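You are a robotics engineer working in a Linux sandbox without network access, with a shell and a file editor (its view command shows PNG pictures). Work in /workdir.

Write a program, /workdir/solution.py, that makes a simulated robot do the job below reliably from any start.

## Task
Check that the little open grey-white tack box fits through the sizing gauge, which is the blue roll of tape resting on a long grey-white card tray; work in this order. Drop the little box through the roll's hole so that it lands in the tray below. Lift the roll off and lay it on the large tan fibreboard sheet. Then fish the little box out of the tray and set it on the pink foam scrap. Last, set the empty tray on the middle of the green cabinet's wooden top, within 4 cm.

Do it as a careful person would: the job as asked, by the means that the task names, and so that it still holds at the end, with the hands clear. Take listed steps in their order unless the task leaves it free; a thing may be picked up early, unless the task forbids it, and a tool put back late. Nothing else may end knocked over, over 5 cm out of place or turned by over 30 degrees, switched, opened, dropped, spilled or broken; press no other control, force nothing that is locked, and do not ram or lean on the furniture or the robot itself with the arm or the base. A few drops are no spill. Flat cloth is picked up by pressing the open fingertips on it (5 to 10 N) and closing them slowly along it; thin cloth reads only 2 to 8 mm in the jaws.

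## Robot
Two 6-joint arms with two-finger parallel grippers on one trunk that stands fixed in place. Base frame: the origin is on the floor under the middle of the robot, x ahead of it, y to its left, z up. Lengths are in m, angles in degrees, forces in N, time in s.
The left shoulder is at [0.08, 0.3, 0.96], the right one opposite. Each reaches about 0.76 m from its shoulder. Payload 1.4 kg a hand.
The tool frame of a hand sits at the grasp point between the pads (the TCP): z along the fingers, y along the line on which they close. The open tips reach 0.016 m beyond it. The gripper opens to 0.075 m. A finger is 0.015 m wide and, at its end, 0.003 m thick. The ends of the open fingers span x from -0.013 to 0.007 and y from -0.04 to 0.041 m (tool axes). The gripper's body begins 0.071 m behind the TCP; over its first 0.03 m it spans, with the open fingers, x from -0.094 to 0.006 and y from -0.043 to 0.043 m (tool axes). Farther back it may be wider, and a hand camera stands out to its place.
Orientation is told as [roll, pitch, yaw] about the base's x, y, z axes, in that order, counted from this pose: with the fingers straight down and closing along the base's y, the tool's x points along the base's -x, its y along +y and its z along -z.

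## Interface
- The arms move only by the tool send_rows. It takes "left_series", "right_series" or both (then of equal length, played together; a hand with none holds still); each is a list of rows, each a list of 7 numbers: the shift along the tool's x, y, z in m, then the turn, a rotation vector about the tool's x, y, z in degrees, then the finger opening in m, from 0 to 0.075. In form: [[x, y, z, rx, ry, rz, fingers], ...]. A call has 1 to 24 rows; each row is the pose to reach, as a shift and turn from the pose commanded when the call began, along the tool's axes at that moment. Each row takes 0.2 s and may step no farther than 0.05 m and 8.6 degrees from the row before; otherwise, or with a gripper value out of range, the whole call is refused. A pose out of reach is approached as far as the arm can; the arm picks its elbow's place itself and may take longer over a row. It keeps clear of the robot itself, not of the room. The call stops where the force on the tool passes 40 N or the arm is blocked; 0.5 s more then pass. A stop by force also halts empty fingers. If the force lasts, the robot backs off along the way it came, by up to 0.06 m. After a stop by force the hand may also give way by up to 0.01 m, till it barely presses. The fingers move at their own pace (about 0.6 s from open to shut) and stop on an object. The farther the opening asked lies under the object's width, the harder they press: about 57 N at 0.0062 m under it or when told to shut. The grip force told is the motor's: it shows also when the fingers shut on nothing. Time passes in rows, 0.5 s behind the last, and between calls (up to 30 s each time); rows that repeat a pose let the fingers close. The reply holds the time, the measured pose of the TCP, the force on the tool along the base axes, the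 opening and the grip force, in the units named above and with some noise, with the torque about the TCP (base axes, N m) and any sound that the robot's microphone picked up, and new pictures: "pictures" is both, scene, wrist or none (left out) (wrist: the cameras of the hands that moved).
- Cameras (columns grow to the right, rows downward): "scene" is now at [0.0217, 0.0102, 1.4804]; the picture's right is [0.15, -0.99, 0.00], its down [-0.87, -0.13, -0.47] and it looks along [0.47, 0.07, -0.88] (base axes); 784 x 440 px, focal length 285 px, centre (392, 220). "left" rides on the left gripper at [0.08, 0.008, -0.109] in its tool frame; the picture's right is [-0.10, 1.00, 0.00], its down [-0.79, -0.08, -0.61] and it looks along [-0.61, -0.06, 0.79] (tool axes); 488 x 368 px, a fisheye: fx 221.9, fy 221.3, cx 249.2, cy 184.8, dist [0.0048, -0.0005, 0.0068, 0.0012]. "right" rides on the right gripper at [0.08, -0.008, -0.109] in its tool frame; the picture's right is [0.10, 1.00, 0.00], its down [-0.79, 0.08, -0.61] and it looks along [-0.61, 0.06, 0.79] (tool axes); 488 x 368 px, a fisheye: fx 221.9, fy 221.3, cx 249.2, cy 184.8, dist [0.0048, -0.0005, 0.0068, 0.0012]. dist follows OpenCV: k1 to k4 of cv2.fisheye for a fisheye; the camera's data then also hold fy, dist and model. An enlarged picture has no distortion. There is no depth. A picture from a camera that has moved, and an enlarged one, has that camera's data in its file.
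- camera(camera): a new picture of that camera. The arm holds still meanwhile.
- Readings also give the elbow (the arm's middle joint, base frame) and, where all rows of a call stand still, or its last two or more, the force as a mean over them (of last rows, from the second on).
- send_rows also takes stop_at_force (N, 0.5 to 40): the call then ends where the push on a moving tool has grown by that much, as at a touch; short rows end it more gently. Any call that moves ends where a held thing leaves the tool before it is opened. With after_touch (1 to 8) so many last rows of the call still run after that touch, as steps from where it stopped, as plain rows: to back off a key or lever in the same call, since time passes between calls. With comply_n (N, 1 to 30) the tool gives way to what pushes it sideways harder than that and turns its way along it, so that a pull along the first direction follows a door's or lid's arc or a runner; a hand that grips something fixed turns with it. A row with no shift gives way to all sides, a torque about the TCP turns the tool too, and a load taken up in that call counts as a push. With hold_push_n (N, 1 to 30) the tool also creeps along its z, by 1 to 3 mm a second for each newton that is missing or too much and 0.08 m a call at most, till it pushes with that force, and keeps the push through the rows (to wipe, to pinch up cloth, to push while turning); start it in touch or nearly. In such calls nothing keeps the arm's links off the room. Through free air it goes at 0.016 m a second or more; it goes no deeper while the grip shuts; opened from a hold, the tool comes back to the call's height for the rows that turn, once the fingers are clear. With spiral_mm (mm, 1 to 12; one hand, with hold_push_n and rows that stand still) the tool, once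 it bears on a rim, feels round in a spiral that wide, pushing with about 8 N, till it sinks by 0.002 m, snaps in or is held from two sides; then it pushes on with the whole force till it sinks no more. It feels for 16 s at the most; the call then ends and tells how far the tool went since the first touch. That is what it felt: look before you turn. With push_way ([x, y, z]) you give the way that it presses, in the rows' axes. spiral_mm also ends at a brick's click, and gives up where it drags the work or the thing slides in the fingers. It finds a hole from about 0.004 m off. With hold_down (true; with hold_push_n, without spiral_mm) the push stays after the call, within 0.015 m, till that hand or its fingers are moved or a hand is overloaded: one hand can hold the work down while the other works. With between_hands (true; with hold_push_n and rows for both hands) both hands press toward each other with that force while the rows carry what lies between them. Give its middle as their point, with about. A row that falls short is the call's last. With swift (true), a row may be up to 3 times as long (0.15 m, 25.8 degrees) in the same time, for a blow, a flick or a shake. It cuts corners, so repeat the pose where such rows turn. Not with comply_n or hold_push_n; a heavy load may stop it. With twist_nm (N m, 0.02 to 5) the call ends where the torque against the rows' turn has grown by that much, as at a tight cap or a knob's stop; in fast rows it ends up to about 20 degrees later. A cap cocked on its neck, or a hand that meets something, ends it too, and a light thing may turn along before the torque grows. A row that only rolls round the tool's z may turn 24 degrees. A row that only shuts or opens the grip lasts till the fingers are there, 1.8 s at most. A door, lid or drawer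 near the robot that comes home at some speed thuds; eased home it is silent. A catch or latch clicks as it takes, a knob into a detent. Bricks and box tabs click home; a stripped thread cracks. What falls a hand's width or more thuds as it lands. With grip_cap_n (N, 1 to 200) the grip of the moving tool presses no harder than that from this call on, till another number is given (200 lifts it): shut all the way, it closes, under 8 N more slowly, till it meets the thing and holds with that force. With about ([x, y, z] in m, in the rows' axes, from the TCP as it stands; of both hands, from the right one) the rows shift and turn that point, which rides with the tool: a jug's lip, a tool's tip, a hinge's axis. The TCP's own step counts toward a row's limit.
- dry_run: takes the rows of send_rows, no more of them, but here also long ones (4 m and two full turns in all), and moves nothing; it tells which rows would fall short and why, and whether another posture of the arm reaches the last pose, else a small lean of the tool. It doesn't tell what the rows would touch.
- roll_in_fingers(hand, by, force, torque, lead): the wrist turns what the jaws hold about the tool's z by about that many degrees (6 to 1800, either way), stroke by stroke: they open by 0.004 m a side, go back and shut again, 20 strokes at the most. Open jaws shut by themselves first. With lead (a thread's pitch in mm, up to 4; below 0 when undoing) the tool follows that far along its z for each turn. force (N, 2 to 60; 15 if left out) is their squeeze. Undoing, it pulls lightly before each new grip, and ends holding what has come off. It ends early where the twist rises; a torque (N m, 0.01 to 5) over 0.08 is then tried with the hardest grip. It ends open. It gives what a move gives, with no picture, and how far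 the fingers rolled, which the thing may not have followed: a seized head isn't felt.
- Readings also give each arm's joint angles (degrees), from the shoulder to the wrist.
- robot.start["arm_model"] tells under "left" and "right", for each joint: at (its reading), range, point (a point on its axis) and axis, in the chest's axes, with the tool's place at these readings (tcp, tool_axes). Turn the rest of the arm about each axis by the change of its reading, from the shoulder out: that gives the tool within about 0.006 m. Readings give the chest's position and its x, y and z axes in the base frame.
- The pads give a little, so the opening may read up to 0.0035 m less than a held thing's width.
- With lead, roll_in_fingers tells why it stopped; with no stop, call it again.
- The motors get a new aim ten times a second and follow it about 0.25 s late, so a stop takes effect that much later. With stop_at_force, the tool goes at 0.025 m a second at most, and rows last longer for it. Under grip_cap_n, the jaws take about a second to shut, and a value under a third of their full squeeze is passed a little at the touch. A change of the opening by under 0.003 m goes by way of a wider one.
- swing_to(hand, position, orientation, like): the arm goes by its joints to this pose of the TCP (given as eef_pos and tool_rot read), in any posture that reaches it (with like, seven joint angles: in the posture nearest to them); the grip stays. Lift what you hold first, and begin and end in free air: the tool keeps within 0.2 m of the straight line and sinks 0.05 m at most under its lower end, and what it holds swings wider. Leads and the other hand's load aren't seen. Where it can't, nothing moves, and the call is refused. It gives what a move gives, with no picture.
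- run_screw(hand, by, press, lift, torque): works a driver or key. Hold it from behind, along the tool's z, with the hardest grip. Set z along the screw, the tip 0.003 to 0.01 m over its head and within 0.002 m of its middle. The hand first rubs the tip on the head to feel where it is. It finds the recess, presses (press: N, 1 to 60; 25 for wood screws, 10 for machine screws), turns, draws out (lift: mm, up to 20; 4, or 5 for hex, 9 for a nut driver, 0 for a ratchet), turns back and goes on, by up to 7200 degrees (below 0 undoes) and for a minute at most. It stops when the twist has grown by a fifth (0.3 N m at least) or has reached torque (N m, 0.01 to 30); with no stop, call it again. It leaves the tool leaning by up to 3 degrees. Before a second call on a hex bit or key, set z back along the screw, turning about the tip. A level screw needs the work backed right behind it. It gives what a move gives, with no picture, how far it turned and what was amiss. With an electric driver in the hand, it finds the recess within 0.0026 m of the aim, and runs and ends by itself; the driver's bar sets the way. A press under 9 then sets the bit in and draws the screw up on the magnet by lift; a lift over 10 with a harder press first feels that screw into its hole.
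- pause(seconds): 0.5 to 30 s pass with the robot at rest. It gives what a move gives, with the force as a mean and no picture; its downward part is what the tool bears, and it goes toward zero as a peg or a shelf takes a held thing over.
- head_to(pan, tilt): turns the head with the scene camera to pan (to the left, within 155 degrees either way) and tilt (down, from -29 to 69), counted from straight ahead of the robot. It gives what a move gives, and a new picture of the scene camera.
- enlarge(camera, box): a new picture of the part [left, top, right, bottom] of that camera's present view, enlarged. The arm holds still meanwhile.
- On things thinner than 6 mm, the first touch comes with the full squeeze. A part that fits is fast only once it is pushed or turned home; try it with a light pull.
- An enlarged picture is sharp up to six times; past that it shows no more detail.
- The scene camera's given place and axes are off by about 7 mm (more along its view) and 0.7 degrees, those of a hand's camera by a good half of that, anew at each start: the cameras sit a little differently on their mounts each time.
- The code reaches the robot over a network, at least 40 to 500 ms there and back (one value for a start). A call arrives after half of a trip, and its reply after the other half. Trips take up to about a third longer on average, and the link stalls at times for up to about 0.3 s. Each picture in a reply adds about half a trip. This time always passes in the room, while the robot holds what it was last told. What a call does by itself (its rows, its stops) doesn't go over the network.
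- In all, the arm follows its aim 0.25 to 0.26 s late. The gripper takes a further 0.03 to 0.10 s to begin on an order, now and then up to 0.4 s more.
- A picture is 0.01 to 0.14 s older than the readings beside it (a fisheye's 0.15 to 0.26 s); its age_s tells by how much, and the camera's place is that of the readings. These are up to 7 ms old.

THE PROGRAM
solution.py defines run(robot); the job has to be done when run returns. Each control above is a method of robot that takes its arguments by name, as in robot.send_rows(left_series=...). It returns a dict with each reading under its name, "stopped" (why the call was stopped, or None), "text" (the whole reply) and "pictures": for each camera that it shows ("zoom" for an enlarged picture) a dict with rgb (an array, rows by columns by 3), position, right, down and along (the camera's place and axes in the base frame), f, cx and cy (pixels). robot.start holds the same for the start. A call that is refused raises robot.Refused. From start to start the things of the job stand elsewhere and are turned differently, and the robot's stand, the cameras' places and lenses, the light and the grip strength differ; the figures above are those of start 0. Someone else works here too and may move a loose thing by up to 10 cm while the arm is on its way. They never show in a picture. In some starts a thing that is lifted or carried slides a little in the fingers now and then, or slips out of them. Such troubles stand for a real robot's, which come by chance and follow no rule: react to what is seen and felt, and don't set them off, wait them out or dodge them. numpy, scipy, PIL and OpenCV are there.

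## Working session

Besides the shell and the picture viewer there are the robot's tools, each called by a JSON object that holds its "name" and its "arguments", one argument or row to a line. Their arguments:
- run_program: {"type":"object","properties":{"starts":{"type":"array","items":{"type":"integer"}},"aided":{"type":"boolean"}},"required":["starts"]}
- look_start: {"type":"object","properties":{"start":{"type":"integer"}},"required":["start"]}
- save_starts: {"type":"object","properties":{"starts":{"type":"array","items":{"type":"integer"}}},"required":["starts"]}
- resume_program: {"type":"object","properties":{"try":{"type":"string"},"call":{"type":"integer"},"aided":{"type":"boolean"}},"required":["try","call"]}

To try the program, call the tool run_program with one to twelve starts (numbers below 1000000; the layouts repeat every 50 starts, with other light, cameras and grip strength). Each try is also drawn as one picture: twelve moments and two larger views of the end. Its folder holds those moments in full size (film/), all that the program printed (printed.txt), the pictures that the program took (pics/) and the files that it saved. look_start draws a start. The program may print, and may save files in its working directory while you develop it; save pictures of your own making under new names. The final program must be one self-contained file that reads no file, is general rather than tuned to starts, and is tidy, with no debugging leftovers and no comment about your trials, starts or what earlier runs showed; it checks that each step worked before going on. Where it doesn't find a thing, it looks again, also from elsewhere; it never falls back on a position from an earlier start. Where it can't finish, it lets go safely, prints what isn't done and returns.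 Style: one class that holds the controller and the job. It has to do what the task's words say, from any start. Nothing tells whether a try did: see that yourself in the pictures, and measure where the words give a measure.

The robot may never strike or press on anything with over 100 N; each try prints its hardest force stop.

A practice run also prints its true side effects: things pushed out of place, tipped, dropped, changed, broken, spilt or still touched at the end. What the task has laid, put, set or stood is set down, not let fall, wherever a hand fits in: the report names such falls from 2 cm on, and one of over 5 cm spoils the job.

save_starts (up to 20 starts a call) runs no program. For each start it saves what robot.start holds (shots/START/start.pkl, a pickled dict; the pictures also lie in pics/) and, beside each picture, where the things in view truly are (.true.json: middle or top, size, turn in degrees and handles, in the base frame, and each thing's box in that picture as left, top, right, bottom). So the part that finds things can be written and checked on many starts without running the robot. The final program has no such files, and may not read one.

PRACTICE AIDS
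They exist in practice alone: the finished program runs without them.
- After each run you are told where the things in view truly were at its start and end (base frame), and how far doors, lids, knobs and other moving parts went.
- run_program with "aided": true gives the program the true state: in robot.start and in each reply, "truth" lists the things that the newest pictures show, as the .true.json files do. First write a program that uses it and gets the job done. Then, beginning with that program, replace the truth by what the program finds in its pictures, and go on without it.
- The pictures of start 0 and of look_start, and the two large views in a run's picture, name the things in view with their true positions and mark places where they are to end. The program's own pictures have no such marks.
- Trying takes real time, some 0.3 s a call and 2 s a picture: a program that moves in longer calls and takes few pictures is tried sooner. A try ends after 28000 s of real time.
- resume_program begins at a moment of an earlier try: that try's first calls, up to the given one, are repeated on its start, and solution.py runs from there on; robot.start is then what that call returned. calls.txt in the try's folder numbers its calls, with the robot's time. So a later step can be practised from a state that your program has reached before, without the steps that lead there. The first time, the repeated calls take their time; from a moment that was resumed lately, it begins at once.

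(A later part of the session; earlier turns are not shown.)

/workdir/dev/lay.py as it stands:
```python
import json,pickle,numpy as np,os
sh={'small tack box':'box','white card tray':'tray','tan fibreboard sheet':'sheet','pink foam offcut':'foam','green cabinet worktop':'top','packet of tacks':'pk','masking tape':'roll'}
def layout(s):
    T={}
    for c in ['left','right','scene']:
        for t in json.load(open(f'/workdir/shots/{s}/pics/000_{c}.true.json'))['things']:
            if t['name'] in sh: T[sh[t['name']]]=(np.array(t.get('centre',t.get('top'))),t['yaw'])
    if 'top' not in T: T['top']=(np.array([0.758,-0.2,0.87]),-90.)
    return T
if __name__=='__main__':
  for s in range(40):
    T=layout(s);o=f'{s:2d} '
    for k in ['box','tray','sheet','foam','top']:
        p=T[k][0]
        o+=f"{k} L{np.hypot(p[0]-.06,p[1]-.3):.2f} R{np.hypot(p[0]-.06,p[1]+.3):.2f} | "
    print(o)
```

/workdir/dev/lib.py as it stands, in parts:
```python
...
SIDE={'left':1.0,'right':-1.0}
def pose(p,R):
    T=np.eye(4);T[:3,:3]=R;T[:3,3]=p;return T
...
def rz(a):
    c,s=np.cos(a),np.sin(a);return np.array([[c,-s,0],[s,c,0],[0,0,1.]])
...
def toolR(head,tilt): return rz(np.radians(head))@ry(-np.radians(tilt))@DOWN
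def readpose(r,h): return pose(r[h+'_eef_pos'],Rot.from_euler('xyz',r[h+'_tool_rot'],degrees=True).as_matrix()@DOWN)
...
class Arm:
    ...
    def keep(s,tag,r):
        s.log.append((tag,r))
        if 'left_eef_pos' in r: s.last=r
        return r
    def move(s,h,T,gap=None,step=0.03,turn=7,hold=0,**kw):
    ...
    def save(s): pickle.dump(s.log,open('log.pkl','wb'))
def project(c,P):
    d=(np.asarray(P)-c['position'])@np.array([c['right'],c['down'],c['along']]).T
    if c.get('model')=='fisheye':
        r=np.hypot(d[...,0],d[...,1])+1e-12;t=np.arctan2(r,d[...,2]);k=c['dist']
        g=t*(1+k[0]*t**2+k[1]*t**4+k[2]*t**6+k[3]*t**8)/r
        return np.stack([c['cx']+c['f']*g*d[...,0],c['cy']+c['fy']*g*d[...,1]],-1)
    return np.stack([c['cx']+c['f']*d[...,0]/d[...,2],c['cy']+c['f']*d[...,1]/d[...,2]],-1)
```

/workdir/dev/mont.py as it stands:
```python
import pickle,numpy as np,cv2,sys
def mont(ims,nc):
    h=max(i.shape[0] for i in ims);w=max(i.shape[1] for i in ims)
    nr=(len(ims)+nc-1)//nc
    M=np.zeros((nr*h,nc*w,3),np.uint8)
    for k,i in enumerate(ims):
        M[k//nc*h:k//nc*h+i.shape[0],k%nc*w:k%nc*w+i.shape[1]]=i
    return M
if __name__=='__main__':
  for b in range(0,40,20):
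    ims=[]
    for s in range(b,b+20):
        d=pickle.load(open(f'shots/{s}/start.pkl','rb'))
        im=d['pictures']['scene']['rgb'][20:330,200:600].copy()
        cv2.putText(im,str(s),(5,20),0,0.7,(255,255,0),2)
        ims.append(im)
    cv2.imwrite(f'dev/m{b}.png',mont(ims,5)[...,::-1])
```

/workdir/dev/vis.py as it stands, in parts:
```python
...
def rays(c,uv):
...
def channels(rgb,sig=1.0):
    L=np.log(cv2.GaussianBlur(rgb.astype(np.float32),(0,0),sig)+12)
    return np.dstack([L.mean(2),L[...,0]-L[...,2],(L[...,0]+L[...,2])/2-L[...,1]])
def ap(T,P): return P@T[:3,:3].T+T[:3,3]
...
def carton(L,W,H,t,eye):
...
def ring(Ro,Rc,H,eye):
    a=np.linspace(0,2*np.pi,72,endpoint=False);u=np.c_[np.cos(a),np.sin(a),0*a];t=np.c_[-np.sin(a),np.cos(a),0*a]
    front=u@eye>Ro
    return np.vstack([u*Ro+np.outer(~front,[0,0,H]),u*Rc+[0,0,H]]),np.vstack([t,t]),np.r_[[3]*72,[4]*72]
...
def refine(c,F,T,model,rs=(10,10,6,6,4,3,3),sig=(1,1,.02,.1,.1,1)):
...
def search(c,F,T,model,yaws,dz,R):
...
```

View /workdir/dev/b.png

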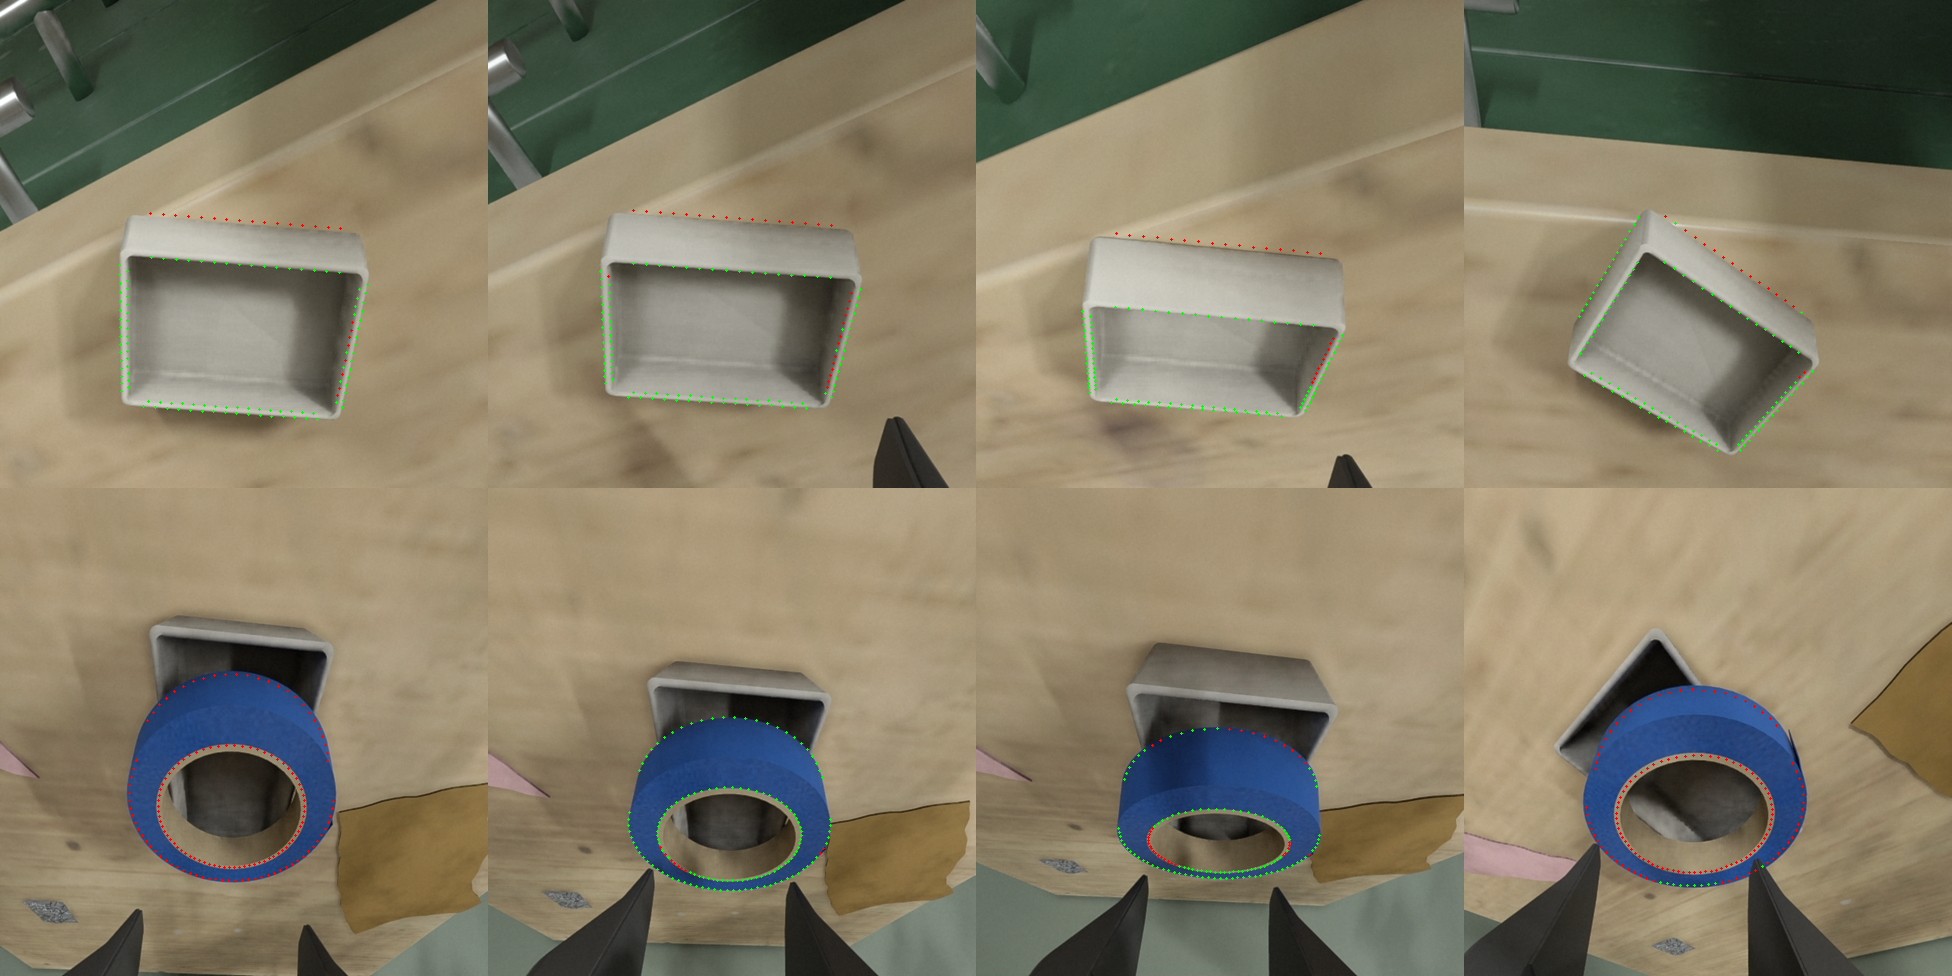

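```bash
cd /workdir/dev; cat > t2.py <<'E'
from vis import *
np.set_printoptions(precision=2,suppress=True,linewidth=150)
L=pickle.load(open('/workdir/runs/005_start0/log.pkl','rb'))
Z=[r['pictures']['zoom'] for n,r in L if n=='zoom_right']
for Rc in [.041,.0415,.042,.0425,.043]:
  o=[]
  for c in Z[4:]:
    F=channels(c['rgb']);T0=pose([.514,-.09,.9],np.eye(3));mod=lambda e:ring(.056,Rc,.025,e)
    T,sc=search(c,F,T0,mod,[0],[-.08,-.04,0,.04,.08],100);T,m=refine(c,F,T,mod)
    o.append([np.median(m[5][m[1]==3]),np.median(m[5][m[1]==4]),np.median(abs(m[5]))])
  print(Rc,np.array(o).ravel())
# radial profile for the core's inside
c=Z[4];F=channels(c['rgb']);mod=lambda e:ring(.056,.042,.025,e);T,sc=search(c,F,T0,mod,[0],[-.08,-.04,0,.04,.08],100);T,m=refine(c,F,T,mod)
a=np.linspace(0,6.28,60)
for r in np.arange(.036,.044,.0005):
    uv=project(c,ap(T,np.c_[r*np.cos(a),r*np.sin(a),0*a+.025])).astype(np.float32)
    print(round(r,4),cv2.remap(c['rgb'],uv[None,:,0],uv[None,:,1],1).mean((0,1)).round(),end=';')
print()
def cart(L,W,H,t,b,eye):
    P,D,K=carton(L,W,H,t,eye);n=np.c_[D[:,1],-D[:,0],0*D[:,0]];P=P.copy();P[K==2]-=n[K==2]*b;return P,D,K
for t,b in [(.0015,.001),(.0015,.0015),(.0015,.002),(.0018,.0015),(.0012,.0015)]:
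  o=[]
  for c in Z[:4]:
    F=channels(c['rgb']);T0=pose([.31,-.107,.87],rz(np.radians(105)));mod=lambda e:cart(.05,.036,.016,t,b,e)
    T,sc=search(c,F,T0,mod,[0],[-.08,-.04,0,.04,.08],100);T,m=refine(c,F,T,mod)
    o.append([*[np.median(m[5][m[1]==j]) for j in range(3)],np.median(abs(m[5]))])
  print(t,b,np.array(o).ravel())
for t,b in [(.002,.001),(.0025,.002),(.003,.002),(.003,.003)]:
  o=[]
  for c in Z[4:]:
    F=channels(c['rgb']);T0=pose([.514,-.09,.87],rz(np.radians(45)));mod=lambda e:cart(.135,.075,.03,t,b,e)
    Tr,sc=search(c,F,pose([.514,-.09,.9],rz(np.radians(45))),lambda e:ring(.056,.042,.025,e),[0],[-.08,-.04,0,.04,.08],100);Tr,m=refine(c,F,Tr,lambda e:ring(.056,.042,.025,e),sig=(1,1,.02,.1,.1,1e-4))
    def mod2(e):
        P,D,K=mod(e);k=(P[:,0]<-.05);return P[k],D[k],K[k]
    T,m=refine(c,F,Tr@pose([0,0,-.03],np.eye(3)),mod2,sig=(.001,.001,.0001,.001,.001,.1))
    o.append([*[np.median(m[5][m[1]==j]) for j in range(3)],np.median(abs(m[5]))])
  print(t,b,np.array(o).ravel())
# fingertips in the tool frame, from the two tips' separation
def tips(c,A,gap):
    g=cv2.GaussianBlur(c['rgb'].astype(np.float32),(0,0),0.8)
    out=[]
    for s in(-1,1):
        P=np.array([0.005,s*(gap/2+.0015),0.008]);u=project(c,ap(A,P));up=project(c,ap(A,P+[0,0,.001]))-u;up/=np.linalg.norm(up)
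        m=((g.max(2)<80)&(g[...,1]-g[...,0]<6)).astype(np.uint8);n,lab=cv2.connectedComponents(m)
        v=project(c,ap(A,np.array([0.005,s*(gap/2+.008),-0.03]))).astype(int)
        yy,xx=np.nonzero(lab==lab[v[1],v[0]]);pts=np.c_[xx,yy];pts=pts[np.linalg.norm(pts-u,axis=1)<50];d=pts@up
        out.append(pts[d>d.max()-2.5].mean(0))
    return np.array(out)
for n,r in L:
    if 'right_eef_pos' in r: A=readpose(r,'right');gap=r['right_finger_gap']
    if n=='tips':
        c=r['pictures']['zoom'];uv=tips(c,A,gap);d=rays(c,uv)@A[:3,:3];e=ap(np.linalg.inv(A),c['position'])
        print(gap,uv.ravel(),'eye',e*1e3,'at x=5',[(e+dd*(0.005-e[0])/dd[0])*1e3 for dd in d])
E
python3 t2.py
```

```text
0.041 [-3.67 -3.84  3.82  0.2  -1.19  0.64 -0.67 -1.31  1.21 -2.85 -3.23  3.22]
0.0415 [-0.31 -0.77  0.68  0.22 -0.43  0.36  0.23 -0.41  0.37  0.2  -0.3   0.26]
0.042 [-4.95 -3.47  4.   -3.39 -2.15  2.47  0.05 -0.22  0.23 -0.03 -0.06  0.21]
0.0425 [-4.39 -2.06  2.58 -2.72 -1.38  1.47 -0.53 -0.26  0.39 -6.48 -3.82  5.17]
0.043 [-0.4   0.02  0.43 -1.72 -0.74  0.98  0.12  0.46  0.41 -0.18  0.34  0.4 ]
0.036 [91. 81. 63.];0.0365 [91. 81. 63.];0.037 [91. 81. 63.];0.0375 [92. 82. 63.];0.038 [92. 82. 63.];0.0385 [92. 82. 63.];0.039 [95. 84. 64.];0.0395 [110.  99.  76.];0.04 [138. 126. 101.];0.0405 [148. 135. 109.];0.041 [147. 134. 109.];0.0415 [146. 134. 111.];0.042 [143. 134. 117.];0.0425 [132. 127. 123.];0.043 [ 99. 103. 118.];0.0435 [ 60.  75. 109.];
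0.0015 0.001 [ 0.11 -0.02 -0.3   0.24  0.12 -0.14 -0.06  0.16  0.08 -0.44  0.3   0.33  0.19 -0.03 -0.24  0.34]
0.0015 0.0015 [ 0.11 -0.06 -3.    0.27  0.17 -0.05 -1.99  0.23  0.25 -0.22 -0.02  0.4   0.01  0.14 -0.19  0.37]
0.0015 0.002 [ 0.11 -0.05 -2.99  0.28  0.17 -0.07 -2.99  0.23  0.43  0.   -0.34  0.41  0.01  0.19 -0.29  0.51]
0.0018 0.0015 [ 0.9  -0.13 -0.52  0.61  1.37 -0.41 -0.14  0.48  0.05 -1.17  0.31  0.37  0.5  -0.18 -0.05  0.43]
0.0012 0.0015 [-0.21  0.33 -3.01  0.42 -0.27  0.27 -3.01  0.41 -0.23  0.44 -0.47  0.37 -0.31  0.5  -0.2   0.72]
0.002 0.001 [ 0.49  0.02  0.29  0.36  0.75 -0.03  1.2   0.38  0.88  0.03  0.26  0.33  2.63 -0.08  3.    1.64]
0.0025 0.002 [ 0.55 -0.03  1.81  0.25  0.74 -0.11  3.    0.76  1.03 -0.04  1.1   0.38  1.94 -0.24  3.01  2.19]
0.003 0.002 [ 0.62 -0.1   0.17  0.33  0.7  -0.11  1.62  0.28  0.97 -0.11  0.15  0.34  1.86 -0.32  2.95  1.67]
0.003 0.003 [ 0.63 -0.15  3.    0.63  0.68 -0.19  2.87  0.56  0.96 -0.1   0.96  0.35  1.76 -0.65  1.92  1.23]
0.04 [177.05 158.45 335.81 173.33] eye [  80.73   -8.06 -108.64] at x=5 [array([  5.  , -26.99,  17.61]), array([ 5.  , 17.2 , 17.04])]
0.0 [256.79 165.32 256.79 165.32] eye [  80.58   -8.06 -108.69] at x=5 [array([ 5.  , -4.94, 17.75]), array([ 5.  , -4.94, 17.75])]Traceback (most recent call last):
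  File "/workdir/dev/t2.py", line 52, in <module>
    c=r['pictures']['zoom'];uv=tips(c,A,gap);d=rays(c,uv)@A[:3,:3];e=ap(np.linalg.inv(A),c['position'])
                               ~~~~^^^^^^^^^
  File "/workdir/dev/t2.py", line 46, in tips
    yy,xx=np.nonzero(lab==lab[v[1],v[0]]);pts=np.c_[xx,yy];pts=pts[np.linalg.norm(pts-u,axis=1)<50];d=pts@up
                          ~~~^^^^^^^^^^^
IndexError: index 489 is out of bounds for axis 1 with size 488
```

```bash
cd /workdir/dev; cat > t3.py <<'E'
from vis import *
from lay import layout
from mont import mont
np.set_printoptions(precision=2,suppress=True,linewidth=170)
S={};ims=[]
for s in range(40):
    c=pickle.load(open(f'/workdir/shots/{s}/start.pkl','rb'))['pictures']['scene'];T=layout(s);F=channels(c['rgb'],0.7)
    def col(p,r):
        g=np.mgrid[-r:r:9j,-r:r:9j].reshape(2,-1).T;uv=project(c,p+np.c_[g,0*g[:,0]]).astype(np.float32)
        return cv2.remap(F,uv[None,:,0],uv[None,:,1],1)[0]
    w=np.median(col(T['top'][0],.17),0);S.setdefault('wood',[]).append(w)
    import json
    bx={t['name']:t.get('box') for t in json.load(open(f'/workdir/shots/{s}/pics/000_scene.true.json'))['things']}
    for k,n in [('box','small tack box'),('sheet','tan fibreboard sheet'),('foam','pink foam offcut'),('pk','packet of tacks')]:
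        if bx.get(n):
            l,t,r,b=bx[n];u,v=(l+r)//2,(t+b)//2;m=np.median(F[v-2:v+3,u-2:u+3].reshape(-1,3),0)
            if m[0]-w[0]>-0.7: S.setdefault(k,[]).append(m-w)
    q=col(T['top'][0]+[0.05,0.05,0],.12)-w;S.setdefault('w5',[]).append(np.percentile(q,10,0));S.setdefault('w95',[]).append(np.percentile(q,90,0))
    if s in(0,1,8,11,12,25,27,34,29):
        G=F-w;ims.append(np.hstack([np.clip(128+G[20:330,200:600,i]*k,0,255) for i,k in[(1,250),(2,700)]]).astype(np.uint8)[...,None].repeat(3,2))
for k,v in S.items(): v=np.array(v);print(k,len(v),v.min(0),np.median(v,0),v.max(0))
cv2.imwrite('a.png',mont(ims[:6],2))
E
python3 t3.py
```

```text
wood 40 [ 4.59  0.19 -0.06] [ 4.8   0.32 -0.03] [ 4.97  0.44 -0.01]
box 40 [-0.07 -0.28  0.02] [ 0.19 -0.24  0.03] [ 0.37 -0.19  0.04]
sheet 40 [-0.43  0.29 -0.12] [-0.15  0.34 -0.08] [-0.03  0.42 -0.07]
foam 39 [-0.17 -0.16  0.12] [ 0.19 -0.13  0.15] [ 0.31 -0.06  0.17]
pk 7 [-0.24 -0.36  0.04] [-0.2  -0.35  0.05] [-0.12 -0.34  0.06]
w5 40 [-0.46 -0.33 -0.05] [-0.17 -0.06 -0.01] [-0.09 -0.02 -0.01]
w95 40 [0.05 0.01 0.  ] [0.09 0.02 0.02] [0.15 0.17 0.07]
```

View /workdir/dev/a.png

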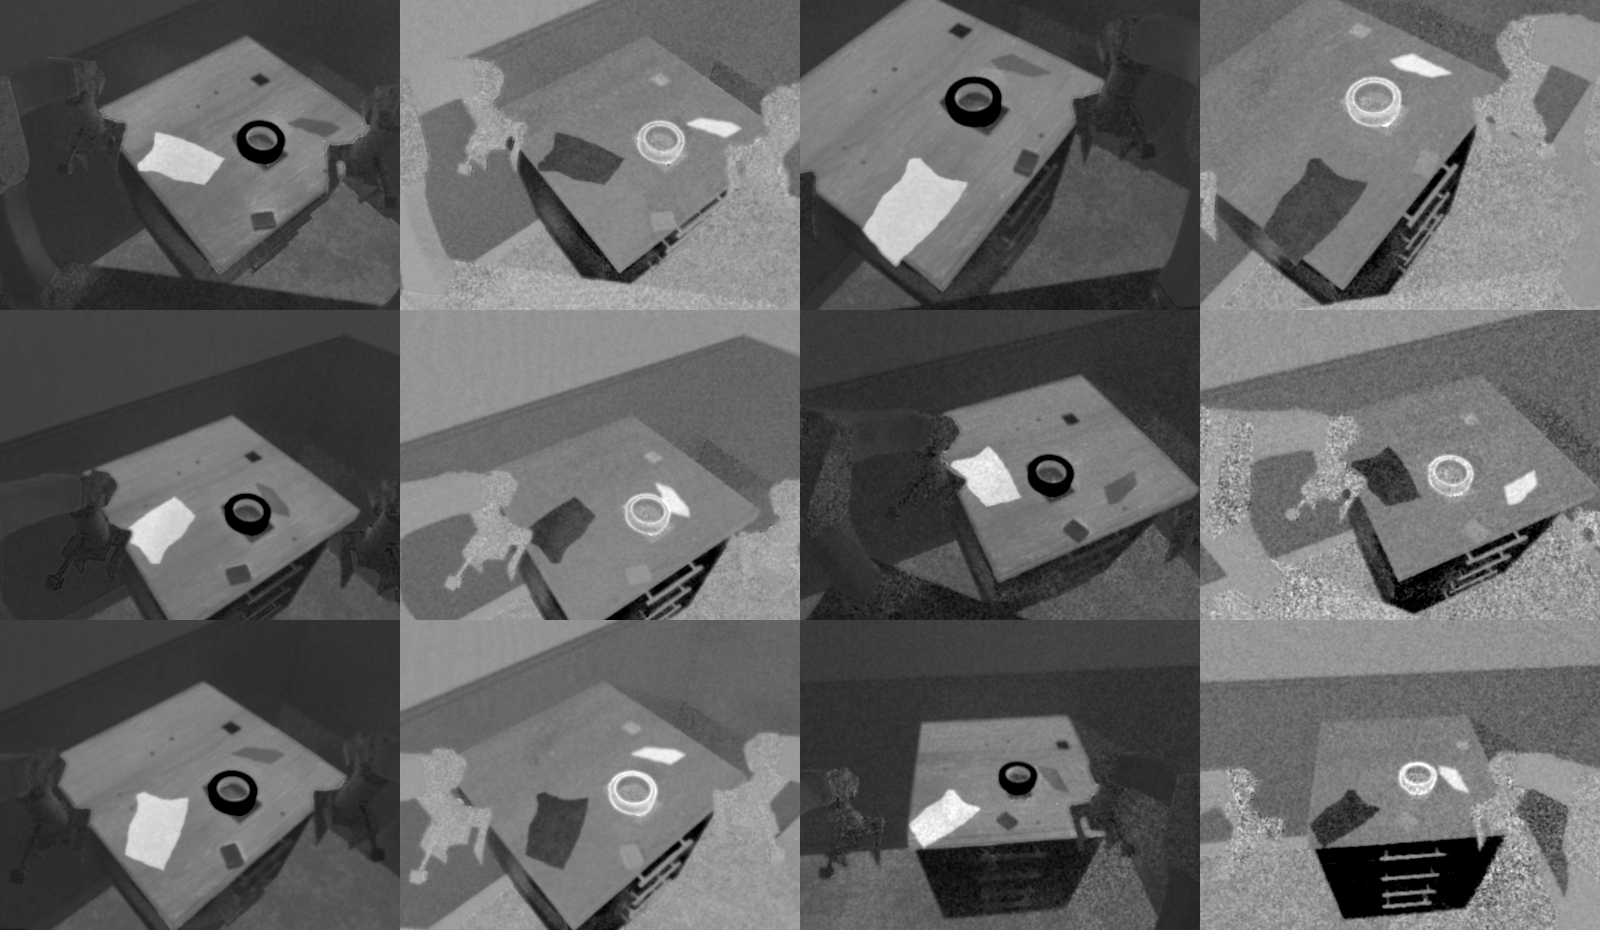

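```bash
cd /workdir/dev; cat > t4.py <<'E'
from vis import *
np.set_printoptions(precision=1,suppress=True,linewidth=170)
L=pickle.load(open('/workdir/runs/005_start0/log.pkl','rb'));D=[]
for n,r in L:
    if 'right_eef_pos' in r: A=readpose(r,'right');gap=r['right_finger_gap']
    if n=='tips':
        c=r['pictures']['zoom'];g=cv2.GaussianBlur(c['rgb'].astype(np.float32),(0,0),0.8)
        m=((g[...,0]<100)&(g[...,1]-g[...,0]<8)&(g[...,2]-g[...,0]<15)).astype(np.uint8);m[:140]=0;m=cv2.morphologyEx(m,cv2.MORPH_OPEN,np.ones((3,3)))
        n,lab=cv2.connectedComponents(m);m=(lab==lab[470,240]).astype(np.uint8)|(lab==lab[330,20]).astype(np.uint8)*(gap>0)|(lab==lab[330,440]).astype(np.uint8)*(gap>0)
        tip=[]
        for s in(-1,1):
            u=project(c,ap(A,np.array([0.005,s*(gap/2+.002)-.005,0.017])));up=project(c,ap(A,np.array([0.005,s*(gap/2+.002)-.005,0.018])))-u;up/=np.linalg.norm(up)
            yy,xx=np.nonzero(m);p=np.c_[xx,yy];p=p[np.linalg.norm(p-u,axis=1)<25];d=p@up;tip.append(p[d>d.max()-2.5].mean(0))
        d=rays(c,np.array(tip))@A[:3,:3];e=ap(np.linalg.inv(A),c['position'])
        print(gap,np.ravel(tip),[(e+dd*(0.005-e[0])/dd[0])*1e3 for dd in d]);D.append((c,A,gap,m,d,e))
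from scipy.optimize import least_squares
def f(x):
    o=[]
    for c,A,gap,m,d,e in D:
        if gap==0: continue
        for s,dd in zip((-1,1),d):
            v=np.array([.0055,s*(gap/2+x[3]),.016])-e-x[:3];o+=list(v/np.linalg.norm(v)-dd/np.linalg.norm(dd))
    return o
x=least_squares(f,np.zeros(4),x_scale=1e-3).x;print('mount,delta',x*1e3,np.abs(f(x)).max()*140)
for c,A,gap,m,d,e in D:
  if gap==0: continue
  cs=np.vstack([k[:,0] for k in cv2.findContours(m.astype(np.uint8),cv2.RETR_LIST,cv2.CHAIN_APPROX_NONE)[0]]);dd=rays(c,cs)@A[:3,:3];e=e+x[:3]
  for s in(-1,1):
    P=e+dd*((.0055-e[0])/dd[:,:1]);Q=e+dd*((s*gap/2-e[1])/dd[:,1:2]);y=s*P[:,1]-gap/2
    k=(y>0.0015)&(y<.02)
    print(gap,s,'outer',[(z,round(1e3*np.median(y[k&(abs(P[:,2]-z*1e-3)<.001)]),1)) for z in range(14,-22,-4) if (k&(abs(P[:,2]-z*1e-3)<.001)).any()])
    k=(y<0.0005)&(y>-.012)
    print(gap,s,'inner',[tuple(np.round(1e3*np.median(Q[kk][:,[0,2]],0),1).tolist()) for z in range(14,-22,-4) if (kk:=k&(abs(P[:,2]-z*1e-3)<.001)).any()])
# slab thickness
from lay import layout
c=[r for n,r in L if n=='zoom_right'][2]['pictures']['zoom'];F=channels(c['rgb']);T0=pose([.31,-.107,.87],rz(np.radians(105)));mod=lambda e:carton(.05,.036,.016,.0015,e)
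T,sc=search(c,F,T0,mod,[0],[-.08,-.04,0,.04,.08],100);T,m=refine(c,F,T,mod);E=T@np.linalg.inv(T0)
p=np.array([.607,-.03,.87])+rz(np.radians(-45))@[-.14,-.28,0]
for dz in range(0,40,3):
    u=project(c,ap(E,p-[0,0,dz*1e-3])).astype(int);print(dz,c['rgb'][u[1],u[0]],end='')
E
python3 t4.py 2>&1 | sed 's/np.float64//g'
```

```text
0.04 [177.5 158.3 335.7 173.2] [array([  5. , -26.9,  17.7]), array([ 5. , 17.2, 17.1])]
0.0 [257.5 165.  257.  165.1] [array([ 5. , -4.7, 17.9]), array([ 5. , -4.9, 17.9])]
0.075 [123.3 132.8 389.5 156.3] [array([  5. , -44.4,  29.2]), array([ 5. , 34.5, 29.4])]
mount,delta [ 11.    4.4 -25.3   5.9] 2.3970893133556324
0.04 -1 outer [(10, (5.4)), (6, (3.3)), (2, (2.7)), (-2, (5.4)), (-6, (1.9)), (-10, (10.2)), (-14, (10.8)), (-18, (11.5))]
0.04 -1 inner []
0.04 1 outer [(10, (5.6)), (6, (7.4)), (2, (8.0)), (-2, (5.2)), (-6, (9.6)), (-10, (10.4)), (-14, (11.1)), (-18, (11.8))]
0.04 1 inner [(6.0, -10.6), (4.8, -13.2), (2.6, -14.1)]
0.075 -1 outer []
0.075 -1 inner []
0.075 1 outer []
0.075 1 inner []
0 [205 203 193]3 [198 197 184]6 [193 190 180]9 [184 183 171]12 [193 179 147]15 [177 163 131]18 [175 162 129]21 [174 158 128]24 [172 158 127]27 [173 160 126]30 [173 160 129]33 [172 157 127]36 [172 157 128]39 [172 159 129]
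```

```bash
cd /workdir; cat > solution.py <<'E'
import sys;sys.path.insert(0,'/workdir/dev')
from lib import *
def run(robot):
    a=Arm(robot)
    def zoom(tag,cam,c,P,m=4):
        uv=project(c,P);lo=uv.min(0)-m;hi=uv.max(0)+m;H,W=c['rgb'].shape[:2]
        return a.keep(tag,robot.enlarge(camera=cam,box=[int(max(0,lo[0])),int(max(0,lo[1])),int(min(W,hi[0])),int(min(H,hi[1]))]))
    sq=lambda p,rad:np.array(p)+np.array([[x,y,0] for x in(-rad,rad) for y in(-rad,rad)])
    a.keep('start',robot.start)
    for h in SIDE:
        T=a.cmd[h].copy();T[2,3]=max(T[2,3],0.96);a.move(h,T)
        a.move(h,pose([0.28,0.3*SIDE[h],1.0],toolR(0,25)))
    r=a.keep('head',robot.head_to(pan=0,tilt=52));sc=r['pictures']['scene'];tr={t['name']:t for t in r['truth']}
    roll=np.array(tr['masking tape']['centre']);box=tr['small tack box']['centre']
    zoom('tray','scene',sc,sq(roll,.08));zoom('box','scene',sc,sq(box,.04))
    for h in SIDE:
        v=roll[:2]-[.06,.3*SIDE[h]];az=np.degrees(np.arctan2(v[1],v[0]));v/=np.linalg.norm(v)
        p=np.r_[np.array([.06,.3*SIDE[h]])+v*0.44,0.97]
        a.move(h,pose(p+[0,0,.02],toolR(az,20)),gap=0.02)
        for g in(0.02,0.07):
            a.move(h,a.cmd[h],gap=g,hold=1);a.keep('tips_'+h,robot.enlarge(camera=h,box=[160,110,330,250]))
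        for hd,tl,back in[(0,35,0.07),(-30*SIDE[h],30,0.12)]:
            d=min(0.6-back,np.linalg.norm(roll[:2]-[.06,.3*SIDE[h]]))
            a.move(h,pose(np.r_[np.array([.06,.3*SIDE[h]])+v*d,0.99],toolR(az+hd,tl)));a.keep('roll_'+h,robot.camera(camera=h))
        a.move(h,pose([0.28,0.3*SIDE[h],1.0],toolR(0,25)))
    a.save()
E
```

```text
(no output)
```

{"name": "run_program", "arguments": {
  "starts": [2,11,21,29,34],
  "aided": true
}}

```text
start 2: the program ran to its end; ended at 38 s after 27 calls; force stops 0; side effects: none; picture: runs/006_start2/film.png
truly, at the start (base frame, m): small tack box middle [0.33, -0.069, 0.878], turned -75.0 degrees; white card tray middle [0.482, -0.058, 0.885], turned -135.0 degrees; masking tape middle [0.482, -0.058, 0.912], turned -135.0 degrees; tan fibreboard sheet middle [0.382, 0.084, 0.871], turned -135.0 degrees; pink foam offcut middle [0.658, -0.199, 0.871], turned 0.0 degrees; green cabinet worktop top [0.607, -0.03, 0.87], turned -45.0 degrees; top green cabinet drawer middle [0.56, -0.076, 0.744], slid to 0.0 (shut 0.0, open 0.445); second green cabinet drawer middle [0.56, -0.076, 0.609], slid to 0.0 (shut 0.0, open 0.445); packet of tacks middle [0.765, -0.058, 0.873], turned -135.0 degrees
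truly, at the end (base frame, m): small tack box middle [0.33, -0.069, 0.878], turned -75.0 degrees; white card tray middle [0.482, -0.058, 0.885], turned -135.0 degrees; masking tape middle [0.482, -0.058, 0.912], turned -135.0 degrees; tan fibreboard sheet middle [0.382, 0.084, 0.871], turned -135.0 degrees; pink foam offcut middle [0.658, -0.199, 0.871], turned 0.0 degrees; green cabinet worktop top [0.607, -0.03, 0.87], turned -45.0 degrees; top green cabinet drawer middle [0.56, -0.076, 0.744], slid to 0.0 (shut 0.0, open 0.445)
truly, parts that move: top green cabinet drawer slides from 0 (shut) to 445 (open) mm: 0 at the start, 0 to 0 on the way, 0 at the end; second green cabinet drawer slides from 0 (shut) to 445 (open) mm: 0 at the start, 0 to 0 on the way, 0 at the end

start 11: the program ran to its end; ended at 30 s after 27 calls; force stops 0; side effects: none; picture: runs/006_start11/film.png
truly, at the start (base frame, m): small tack box middle [0.395, -0.052, 0.878], turned 65.0 degrees; white card tray middle [0.515, 0.05, 0.885], turned -135.0 degrees; masking tape middle [0.515, 0.05, 0.912], turned -135.0 degrees; tan fibreboard sheet middle [0.481, 0.228, 0.871], turned 36.0 degrees; pink foam offcut middle [0.578, -0.144, 0.871], turned 114.0 degrees; green cabinet worktop top [0.642, 0.076, 0.87], turned -45.0 degrees; top green cabinet drawer middle [0.595, 0.03, 0.744], slid to 0.0 (shut 0.0, open 0.445)
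truly, at the end (base frame, m): small tack box middle [0.395, -0.052, 0.878], turned 65.0 degrees; white card tray middle [0.515, 0.05, 0.885], turned -135.0 degrees; masking tape middle [0.515, 0.05, 0.912], turned -135.0 degrees; tan fibreboard sheet middle [0.481, 0.228, 0.871], turned 36.0 degrees; pink foam offcut middle [0.578, -0.144, 0.871], turned 114.0 degrees; green cabinet worktop top [0.642, 0.076, 0.87], turned -45.0 degrees
truly, parts that move: top green cabinet drawer slides from 0 (shut) to 445 (open) mm: 0 at the start, 0 to 0 on the way, 0 at the end; second green cabinet drawer slides from 0 (shut) to 445 (open) mm: 0 at the start, 0 to 0 on the way, 0 at the end

start 21: the program ran to its end; ended at 32 s after 27 calls; force stops 0; side effects: none; picture: runs/006_start21/film.png
truly, at the start (base frame, m): small tack box middle [0.53, -0.002, 0.878], turned -51.0 degrees; white card tray middle [0.65, -0.151, 0.885], turned -180.0 degrees; masking tape middle [0.65, -0.151, 0.912], turned 180.0 degrees; tan fibreboard sheet middle [0.7, -0.001, 0.871], turned -179.0 degrees; pink foam offcut middle [0.596, -0.428, 0.871], turned -34.0 degrees; top green cabinet drawer middle [0.692, -0.2, 0.744], slid to 0.0 (shut 0.0, open 0.445); second green cabinet drawer middle [0.692, -0.2, 0.609], slid to 0.0 (shut 0.0, open 0.445)
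truly, at the end (base frame, m): small tack box middle [0.53, -0.002, 0.878], turned -51.0 degrees; white card tray middle [0.65, -0.151, 0.885], turned -180.0 degrees; masking tape middle [0.65, -0.151, 0.912], turned 180.0 degrees; tan fibreboard sheet middle [0.7, -0.001, 0.871], turned -179.0 degrees; pink foam offcut middle [0.596, -0.428, 0.871], turned -34.0 degrees; green cabinet worktop top [0.758, -0.2, 0.87], turned -90.0 degrees
truly, parts that move: top green cabinet drawer slides from 0 (shut) to 445 (open) mm: 0 at the start, 0 to 0 on the way, 0 at the end; second green cabinet drawer slides from 0 (shut) to 445 (open) mm: 0 at the start, 0 to 0 on the way, 0 at the end

start 29: the program ran to its end; ended at 34 s after 27 calls; force stops 0; side effects: none; picture: runs/006_start29/film.png
truly, at the start (base frame, m): small tack box middle [0.501, -0.108, 0.878], turned -3.0 degrees; white card tray middle [0.6, 0.007, 0.885], turned -90.0 degrees; masking tape middle [0.6, 0.007, 0.912], turned -90.0 degrees; tan fibreboard sheet middle [0.383, 0.035, 0.871], turned -8.0 degrees; pink foam offcut middle [0.71, -0.047, 0.871], turned -96.0 degrees; green cabinet worktop top [0.6, 0.158, 0.87], turned 0.0 degrees; packet of tacks middle [0.8, 0.207, 0.873], turned -90.0 degrees; top green cabinet drawer middle [0.6, 0.092, 0.744], slid to 0.0 (shut 0.0, open 0.445)
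truly, at the end (base frame, m): small tack box middle [0.501, -0.108, 0.878], turned -3.0 degrees; white card tray middle [0.6, 0.007, 0.885], turned -90.0 degrees; masking tape middle [0.6, 0.007, 0.912], turned -90.0 degrees; tan fibreboard sheet middle [0.383, 0.035, 0.871], turned -8.0 degrees; pink foam offcut middle [0.71, -0.047, 0.871], turned -96.0 degrees; green cabinet worktop top [0.6, 0.158, 0.87], turned 0.0 degrees
truly, parts that move: top green cabinet drawer slides from 0 (shut) to 445 (open) mm: 0 at the start, 0 to 0 on the way, 0 at the end; second green cabinet drawer slides from 0 (shut) to 445 (open) mm: 0 at the start, 0 to 0 on the way, 0 at the end

start 34: the program ran to its end; ended at 30 s after 27 calls; force stops 0; side effects: none; picture: runs/006_start34/film.png
truly, at the start (base frame, m): small tack box middle [0.403, -0.132, 0.878], turned 62.0 degrees; white card tray middle [0.499, -0.066, 0.885], turned -135.0 degrees; masking tape middle [0.499, -0.066, 0.912], turned -135.0 degrees; tan fibreboard sheet middle [0.345, 0.116, 0.871], turned 47.0 degrees; pink foam offcut middle [0.656, -0.279, 0.871], turned 19.0 degrees; green cabinet worktop top [0.607, 0.041, 0.87], turned -45.0 degrees; top green cabinet drawer middle [0.56, -0.006, 0.744], slid to 0.0 (shut 0.0, open 0.445); second green cabinet drawer middle [0.56, -0.006, 0.609], slid to 0.0 (shut 0.0, open 0.445)
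truly, at the end (base frame, m): small tack box middle [0.403, -0.132, 0.878], turned 62.0 degrees; white card tray middle [0.499, -0.066, 0.885], turned -135.0 degrees; masking tape middle [0.499, -0.066, 0.912], turned -135.0 degrees; tan fibreboard sheet middle [0.345, 0.116, 0.871], turned 47.0 degrees; pink foam offcut middle [0.656, -0.279, 0.871], turned 19.0 degrees; green cabinet worktop top [0.607, 0.041, 0.87], turned -45.0 degrees
truly, parts that move: top green cabinet drawer slides from 0 (shut) to 445 (open) mm: 0 at the start, 0 to 0 on the way, 0 at the end; second green cabinet drawer slides from 0 (shut) to 445 (open) mm: 0 at the start, 0 to 0 on the way, 0 at the end
```

```bash
cd /workdir/dev; cat > t5.py <<'E'
from vis import *
from mont import mont
import glob
np.set_printoptions(precision=1,suppress=True,linewidth=190)
ims=[];heads=[];OUT=[];IN=[]
for f in sorted(glob.glob('../runs/006*/log.pkl')):
    L=pickle.load(open(f,'rb'));D={'left':[],'right':[]};mount={}
    for n,r in L:
        if 'right_eef_pos' in r: last=r
        if n=='head': heads.append(r['pictures']['scene']['rgb'][:,100:700]);roll=np.array([t for t in r['truth'] if t['name']=='masking tape'][0]['centre'])
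        if n.startswith('tips'):
            h=n[5:];A=readpose(last,h);gap=last[h+'_finger_gap'];c=r['pictures']['zoom'];ims.append(cv2.resize(c['rgb'],None,fx=.5,fy=.5))
            g=cv2.GaussianBlur(c['rgb'].astype(np.float32),(0,0),0.8)[...,0]
            m=(g<(np.percentile(g,5)*0.5+np.percentile(g,70)*.55)).astype(np.uint8)
            k,lab=cv2.connectedComponents(m);tip=[];M=[]
            for s in(-1,1):
                v=project(c,ap(A,np.array([0.005,s*(gap/2+.004),-0.02]))).astype(int).clip(0,487)
                yy,xx=np.nonzero(m);i=np.hypot(xx-v[0],yy-v[1]).argmin();mm=lab==lab[yy[i],xx[i]];M.append(mm)
                u=project(c,ap(A,np.array([0.005,s*(gap/2+.002),0.017])));up=project(c,ap(A,np.array([0.005,s*(gap/2+.002),0.018])))-u;up/=np.linalg.norm(up)
                yy,xx=np.nonzero(mm);p=np.c_[xx,yy];p=p[np.linalg.norm(p-u,axis=1)<55];d=p@up
                tip.append(p[d>d.max()-2.5].mean(0) if len(p) else u*np.nan)
            d=rays(c,np.array(tip))@A[:3,:3];e=ap(np.linalg.inv(A),c['position'])
            D[h].append((c,A,gap,M,d,e,np.array([(e+dd*(0.0055-e[0])/dd[0])*1e3 for dd in d])))
        if n.startswith('roll'):
            h=n[5:];A=readpose(last,h);c=r['pictures'][h];F=channels(c['rgb']);T0=pose([*roll[:2],.9],np.eye(3));mod=lambda e:ring(.056,.0425,.025,e)
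            T,sc=search(c,F,T0,mod,[0],[-.08,-.04,0,.04,.08],60);T,m=refine(c,F,T,mod,sig=(1,1,.02,.1,.1,1e-5))
            ax=np.cross(T[:3,2],[0,0,1]);Q=Rot.from_rotvec(ax).as_matrix();az=np.radians(last[h+'_joint angles'][0]*-SIDE[h])
            print(f[-16:-8],h,'rot(arm plane)',np.degrees(rz(-az)@ax),'tcp',rz(-az)@(T0[:3,3]+Q@(A[:3,3]-T[:3,3])-A[:3,3])*1e3,np.median(abs(m[5])).round(2))
    for h,(a,b) in D.items():
        sa,sb=a[6][1,1]-a[6][0,1],b[6][1,1]-b[6][0,1];sl=(sb-sa)/(b[2]-a[2])/1e3
        print('   tips',h,'scale %.3f delta %.2f'%(sl,(sa/sl-a[2]*1e3)/2),'y,z',a[6].mean(0)[1:],b[6].mean(0)[1:])
        if abs(sl-1)<.06:
          c,A,gap,M,d,e,P=b;e=np.array([.0055,0,.016])+(e-P.mean(0)*1e-3)/sl
          for s,mm in zip((-1,1),M):
            cs=np.vstack([k[:,0] for k in cv2.findContours(mm.astype(np.uint8),cv2.RETR_LIST,cv2.CHAIN_APPROX_NONE)[0]]);dd=rays(c,cs)@A[:3,:3]
            P=e+dd*((.0055-e[0])/dd[:,:1]);Q=e+dd*((s*gap/2-e[1])/dd[:,1:2]);y=s*P[:,1]-gap/2
            med=lambda v:np.median(v,0) if len(v) else v.sum(0)*np.nan
            OUT.append([1e3*med(y[(y>.0015)&(y<.02)&(abs(P[:,2]-z*1e-3)<.0007)]) for z in range(14,-24,-4)])
            IN.append([1e3*med(Q[(y<-.0003)&(y>-.02)&(abs(Q[:,2]-z*1e-3)<.001)&(Q[:,0]>-.06),0]) for z in range(14,-24,-4)])
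print(list(range(14,-24,-4)));print('outer y',np.nanmedian(OUT,0),np.nanstd(OUT,0));print('inner x',np.nanmedian(IN,0),np.nanstd(IN,0))
cv2.imwrite('a.png',np.vstack([mont(heads,3)[:,:1708],mont(ims,7)])[...,::-1])
E
python3 t5.py 2>&1 | grep -v -i warn
```

```text
_start11 left rot(arm plane) [4.9 0.9 0. ] tcp [-5.1 -1.8  0.1] 0.25
_start11 left rot(arm plane) [4.9 0.2 0. ] tcp [-4.1 -0.7 -1.2] 0.21
_start11 right rot(arm plane) [1.3 2.  0. ] tcp [-11.2  -6.8   0.8] 0.27
_start11 right rot(arm plane) [1.9 1.7 0. ] tcp [-7.3 -7.1  4.1] 0.22
   tips left scale 1.018 delta 1.76 y,z [ 0.1 45.4] [ 0.7 29.4]
   tips right scale 1.401 delta -9.20 y,z [ 0.8 28.5] [ 2.7 20.7]
6_start2 left rot(arm plane) [-1.6  0.4  0. ] tcp [-13.5   2.    3.6] 0.26
6_start2 left rot(arm plane) [-1.4  0.6  0. ] tcp [-11.7   5.2   4.9] 0.25
6_start2 right rot(arm plane) [-2.5  1.6  0. ] tcp [-1.3 -2.2 -4.2] 0.31
6_start2 right rot(arm plane) [-2.4  1.7  0. ] tcp [-2.5  0.5 -2.5] 0.28
   tips left scale 0.743 delta -0.52 y,z [ 1.1 41.4] [-0.9 25.1]
   tips right scale 1.126 delta -0.03 y,z [ 0.7 45.5] [-0.7 32.3]
_start21 left rot(arm plane) [4.3 1.  0. ] tcp [-5.1 -6.2  6.2] 0.31
_start21 left rot(arm plane) [3.  0.1 0. ] tcp [-7.7 -9.7  9.6] 0.41
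_start21 right rot(arm plane) [-0.4  1.3  0. ] tcp [-2.  -0.8 -1.1] 0.23
_start21 right rot(arm plane) [-0.9  1.   0. ] tcp [-1.9  2.9 -0.5] 0.21
   tips left scale 0.877 delta 3.43 y,z [-2.2 19.3] [-5.  26.3]
   tips right scale 1.327 delta -6.80 y,z [-3.2 31.1] [-0.6 17. ]
_start29 left rot(arm plane) [-0.7 -1.4  0. ] tcp [-10.3   2.   12.7] 0.13
_start29 left rot(arm plane) [-0.3 -1.1  0. ] tcp [-8.6  6.2 12.6] 0.13
_start29 right rot(arm plane) [-0.7 -1.5  0. ] tcp [3.3 0.5 7. ] 0.19
_start29 right rot(arm plane) [-0.8 -1.5  0. ] tcp [2.4 4.4 5.3] 0.17
   tips left scale 0.903 delta 0.09 y,z [10. 26.] [-5.6 25.7]
   tips right scale 0.986 delta 5.22 y,z [-3.  27.7] [ 2.  25.8]
_start34 left rot(arm plane) [0.8 4.2 0. ] tcp [-10.5  15.3  -6.3] 0.33
_start34 left rot(arm plane) [0.4 2.6 0. ] tcp [-3.7  9.4 -3.1] 0.26
_start34 right rot(arm plane) [-0.6  0.7  0. ] tcp [-10.6  -5.7   3.7] 0.26
_start34 right rot(arm plane) [-0.5  0.2  0. ] tcp [-5.3 -6.2  5.1] 0.25
   tips left scale 1.317 delta -7.89 y,z [ 3.4 19.6] [-7.9 20.4]
   tips right scale 0.967 delta 1.99 y,z [ 0.2 45.5] [ 1.1 42.9]
[14, 10, 6, 2, -2, -6, -10, -14, -18, -22]
outer y [5.9 5.4 6.4 7.  5.5 5.2 5.8 6.5 6.7 7.5] [3.2 2.7 2.7 3.  3.2 3.8 4.2 4.2 4.9 4.8]
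inner x [-20.9 -17.6 -17.6 -15.9 -12.9  -7.9 -11.  -19.7 -17.2 -29.3] [ 6.4  7.7  2.4 20.  17.1  8.7  9.2 15.8 10.4 13.8]
```

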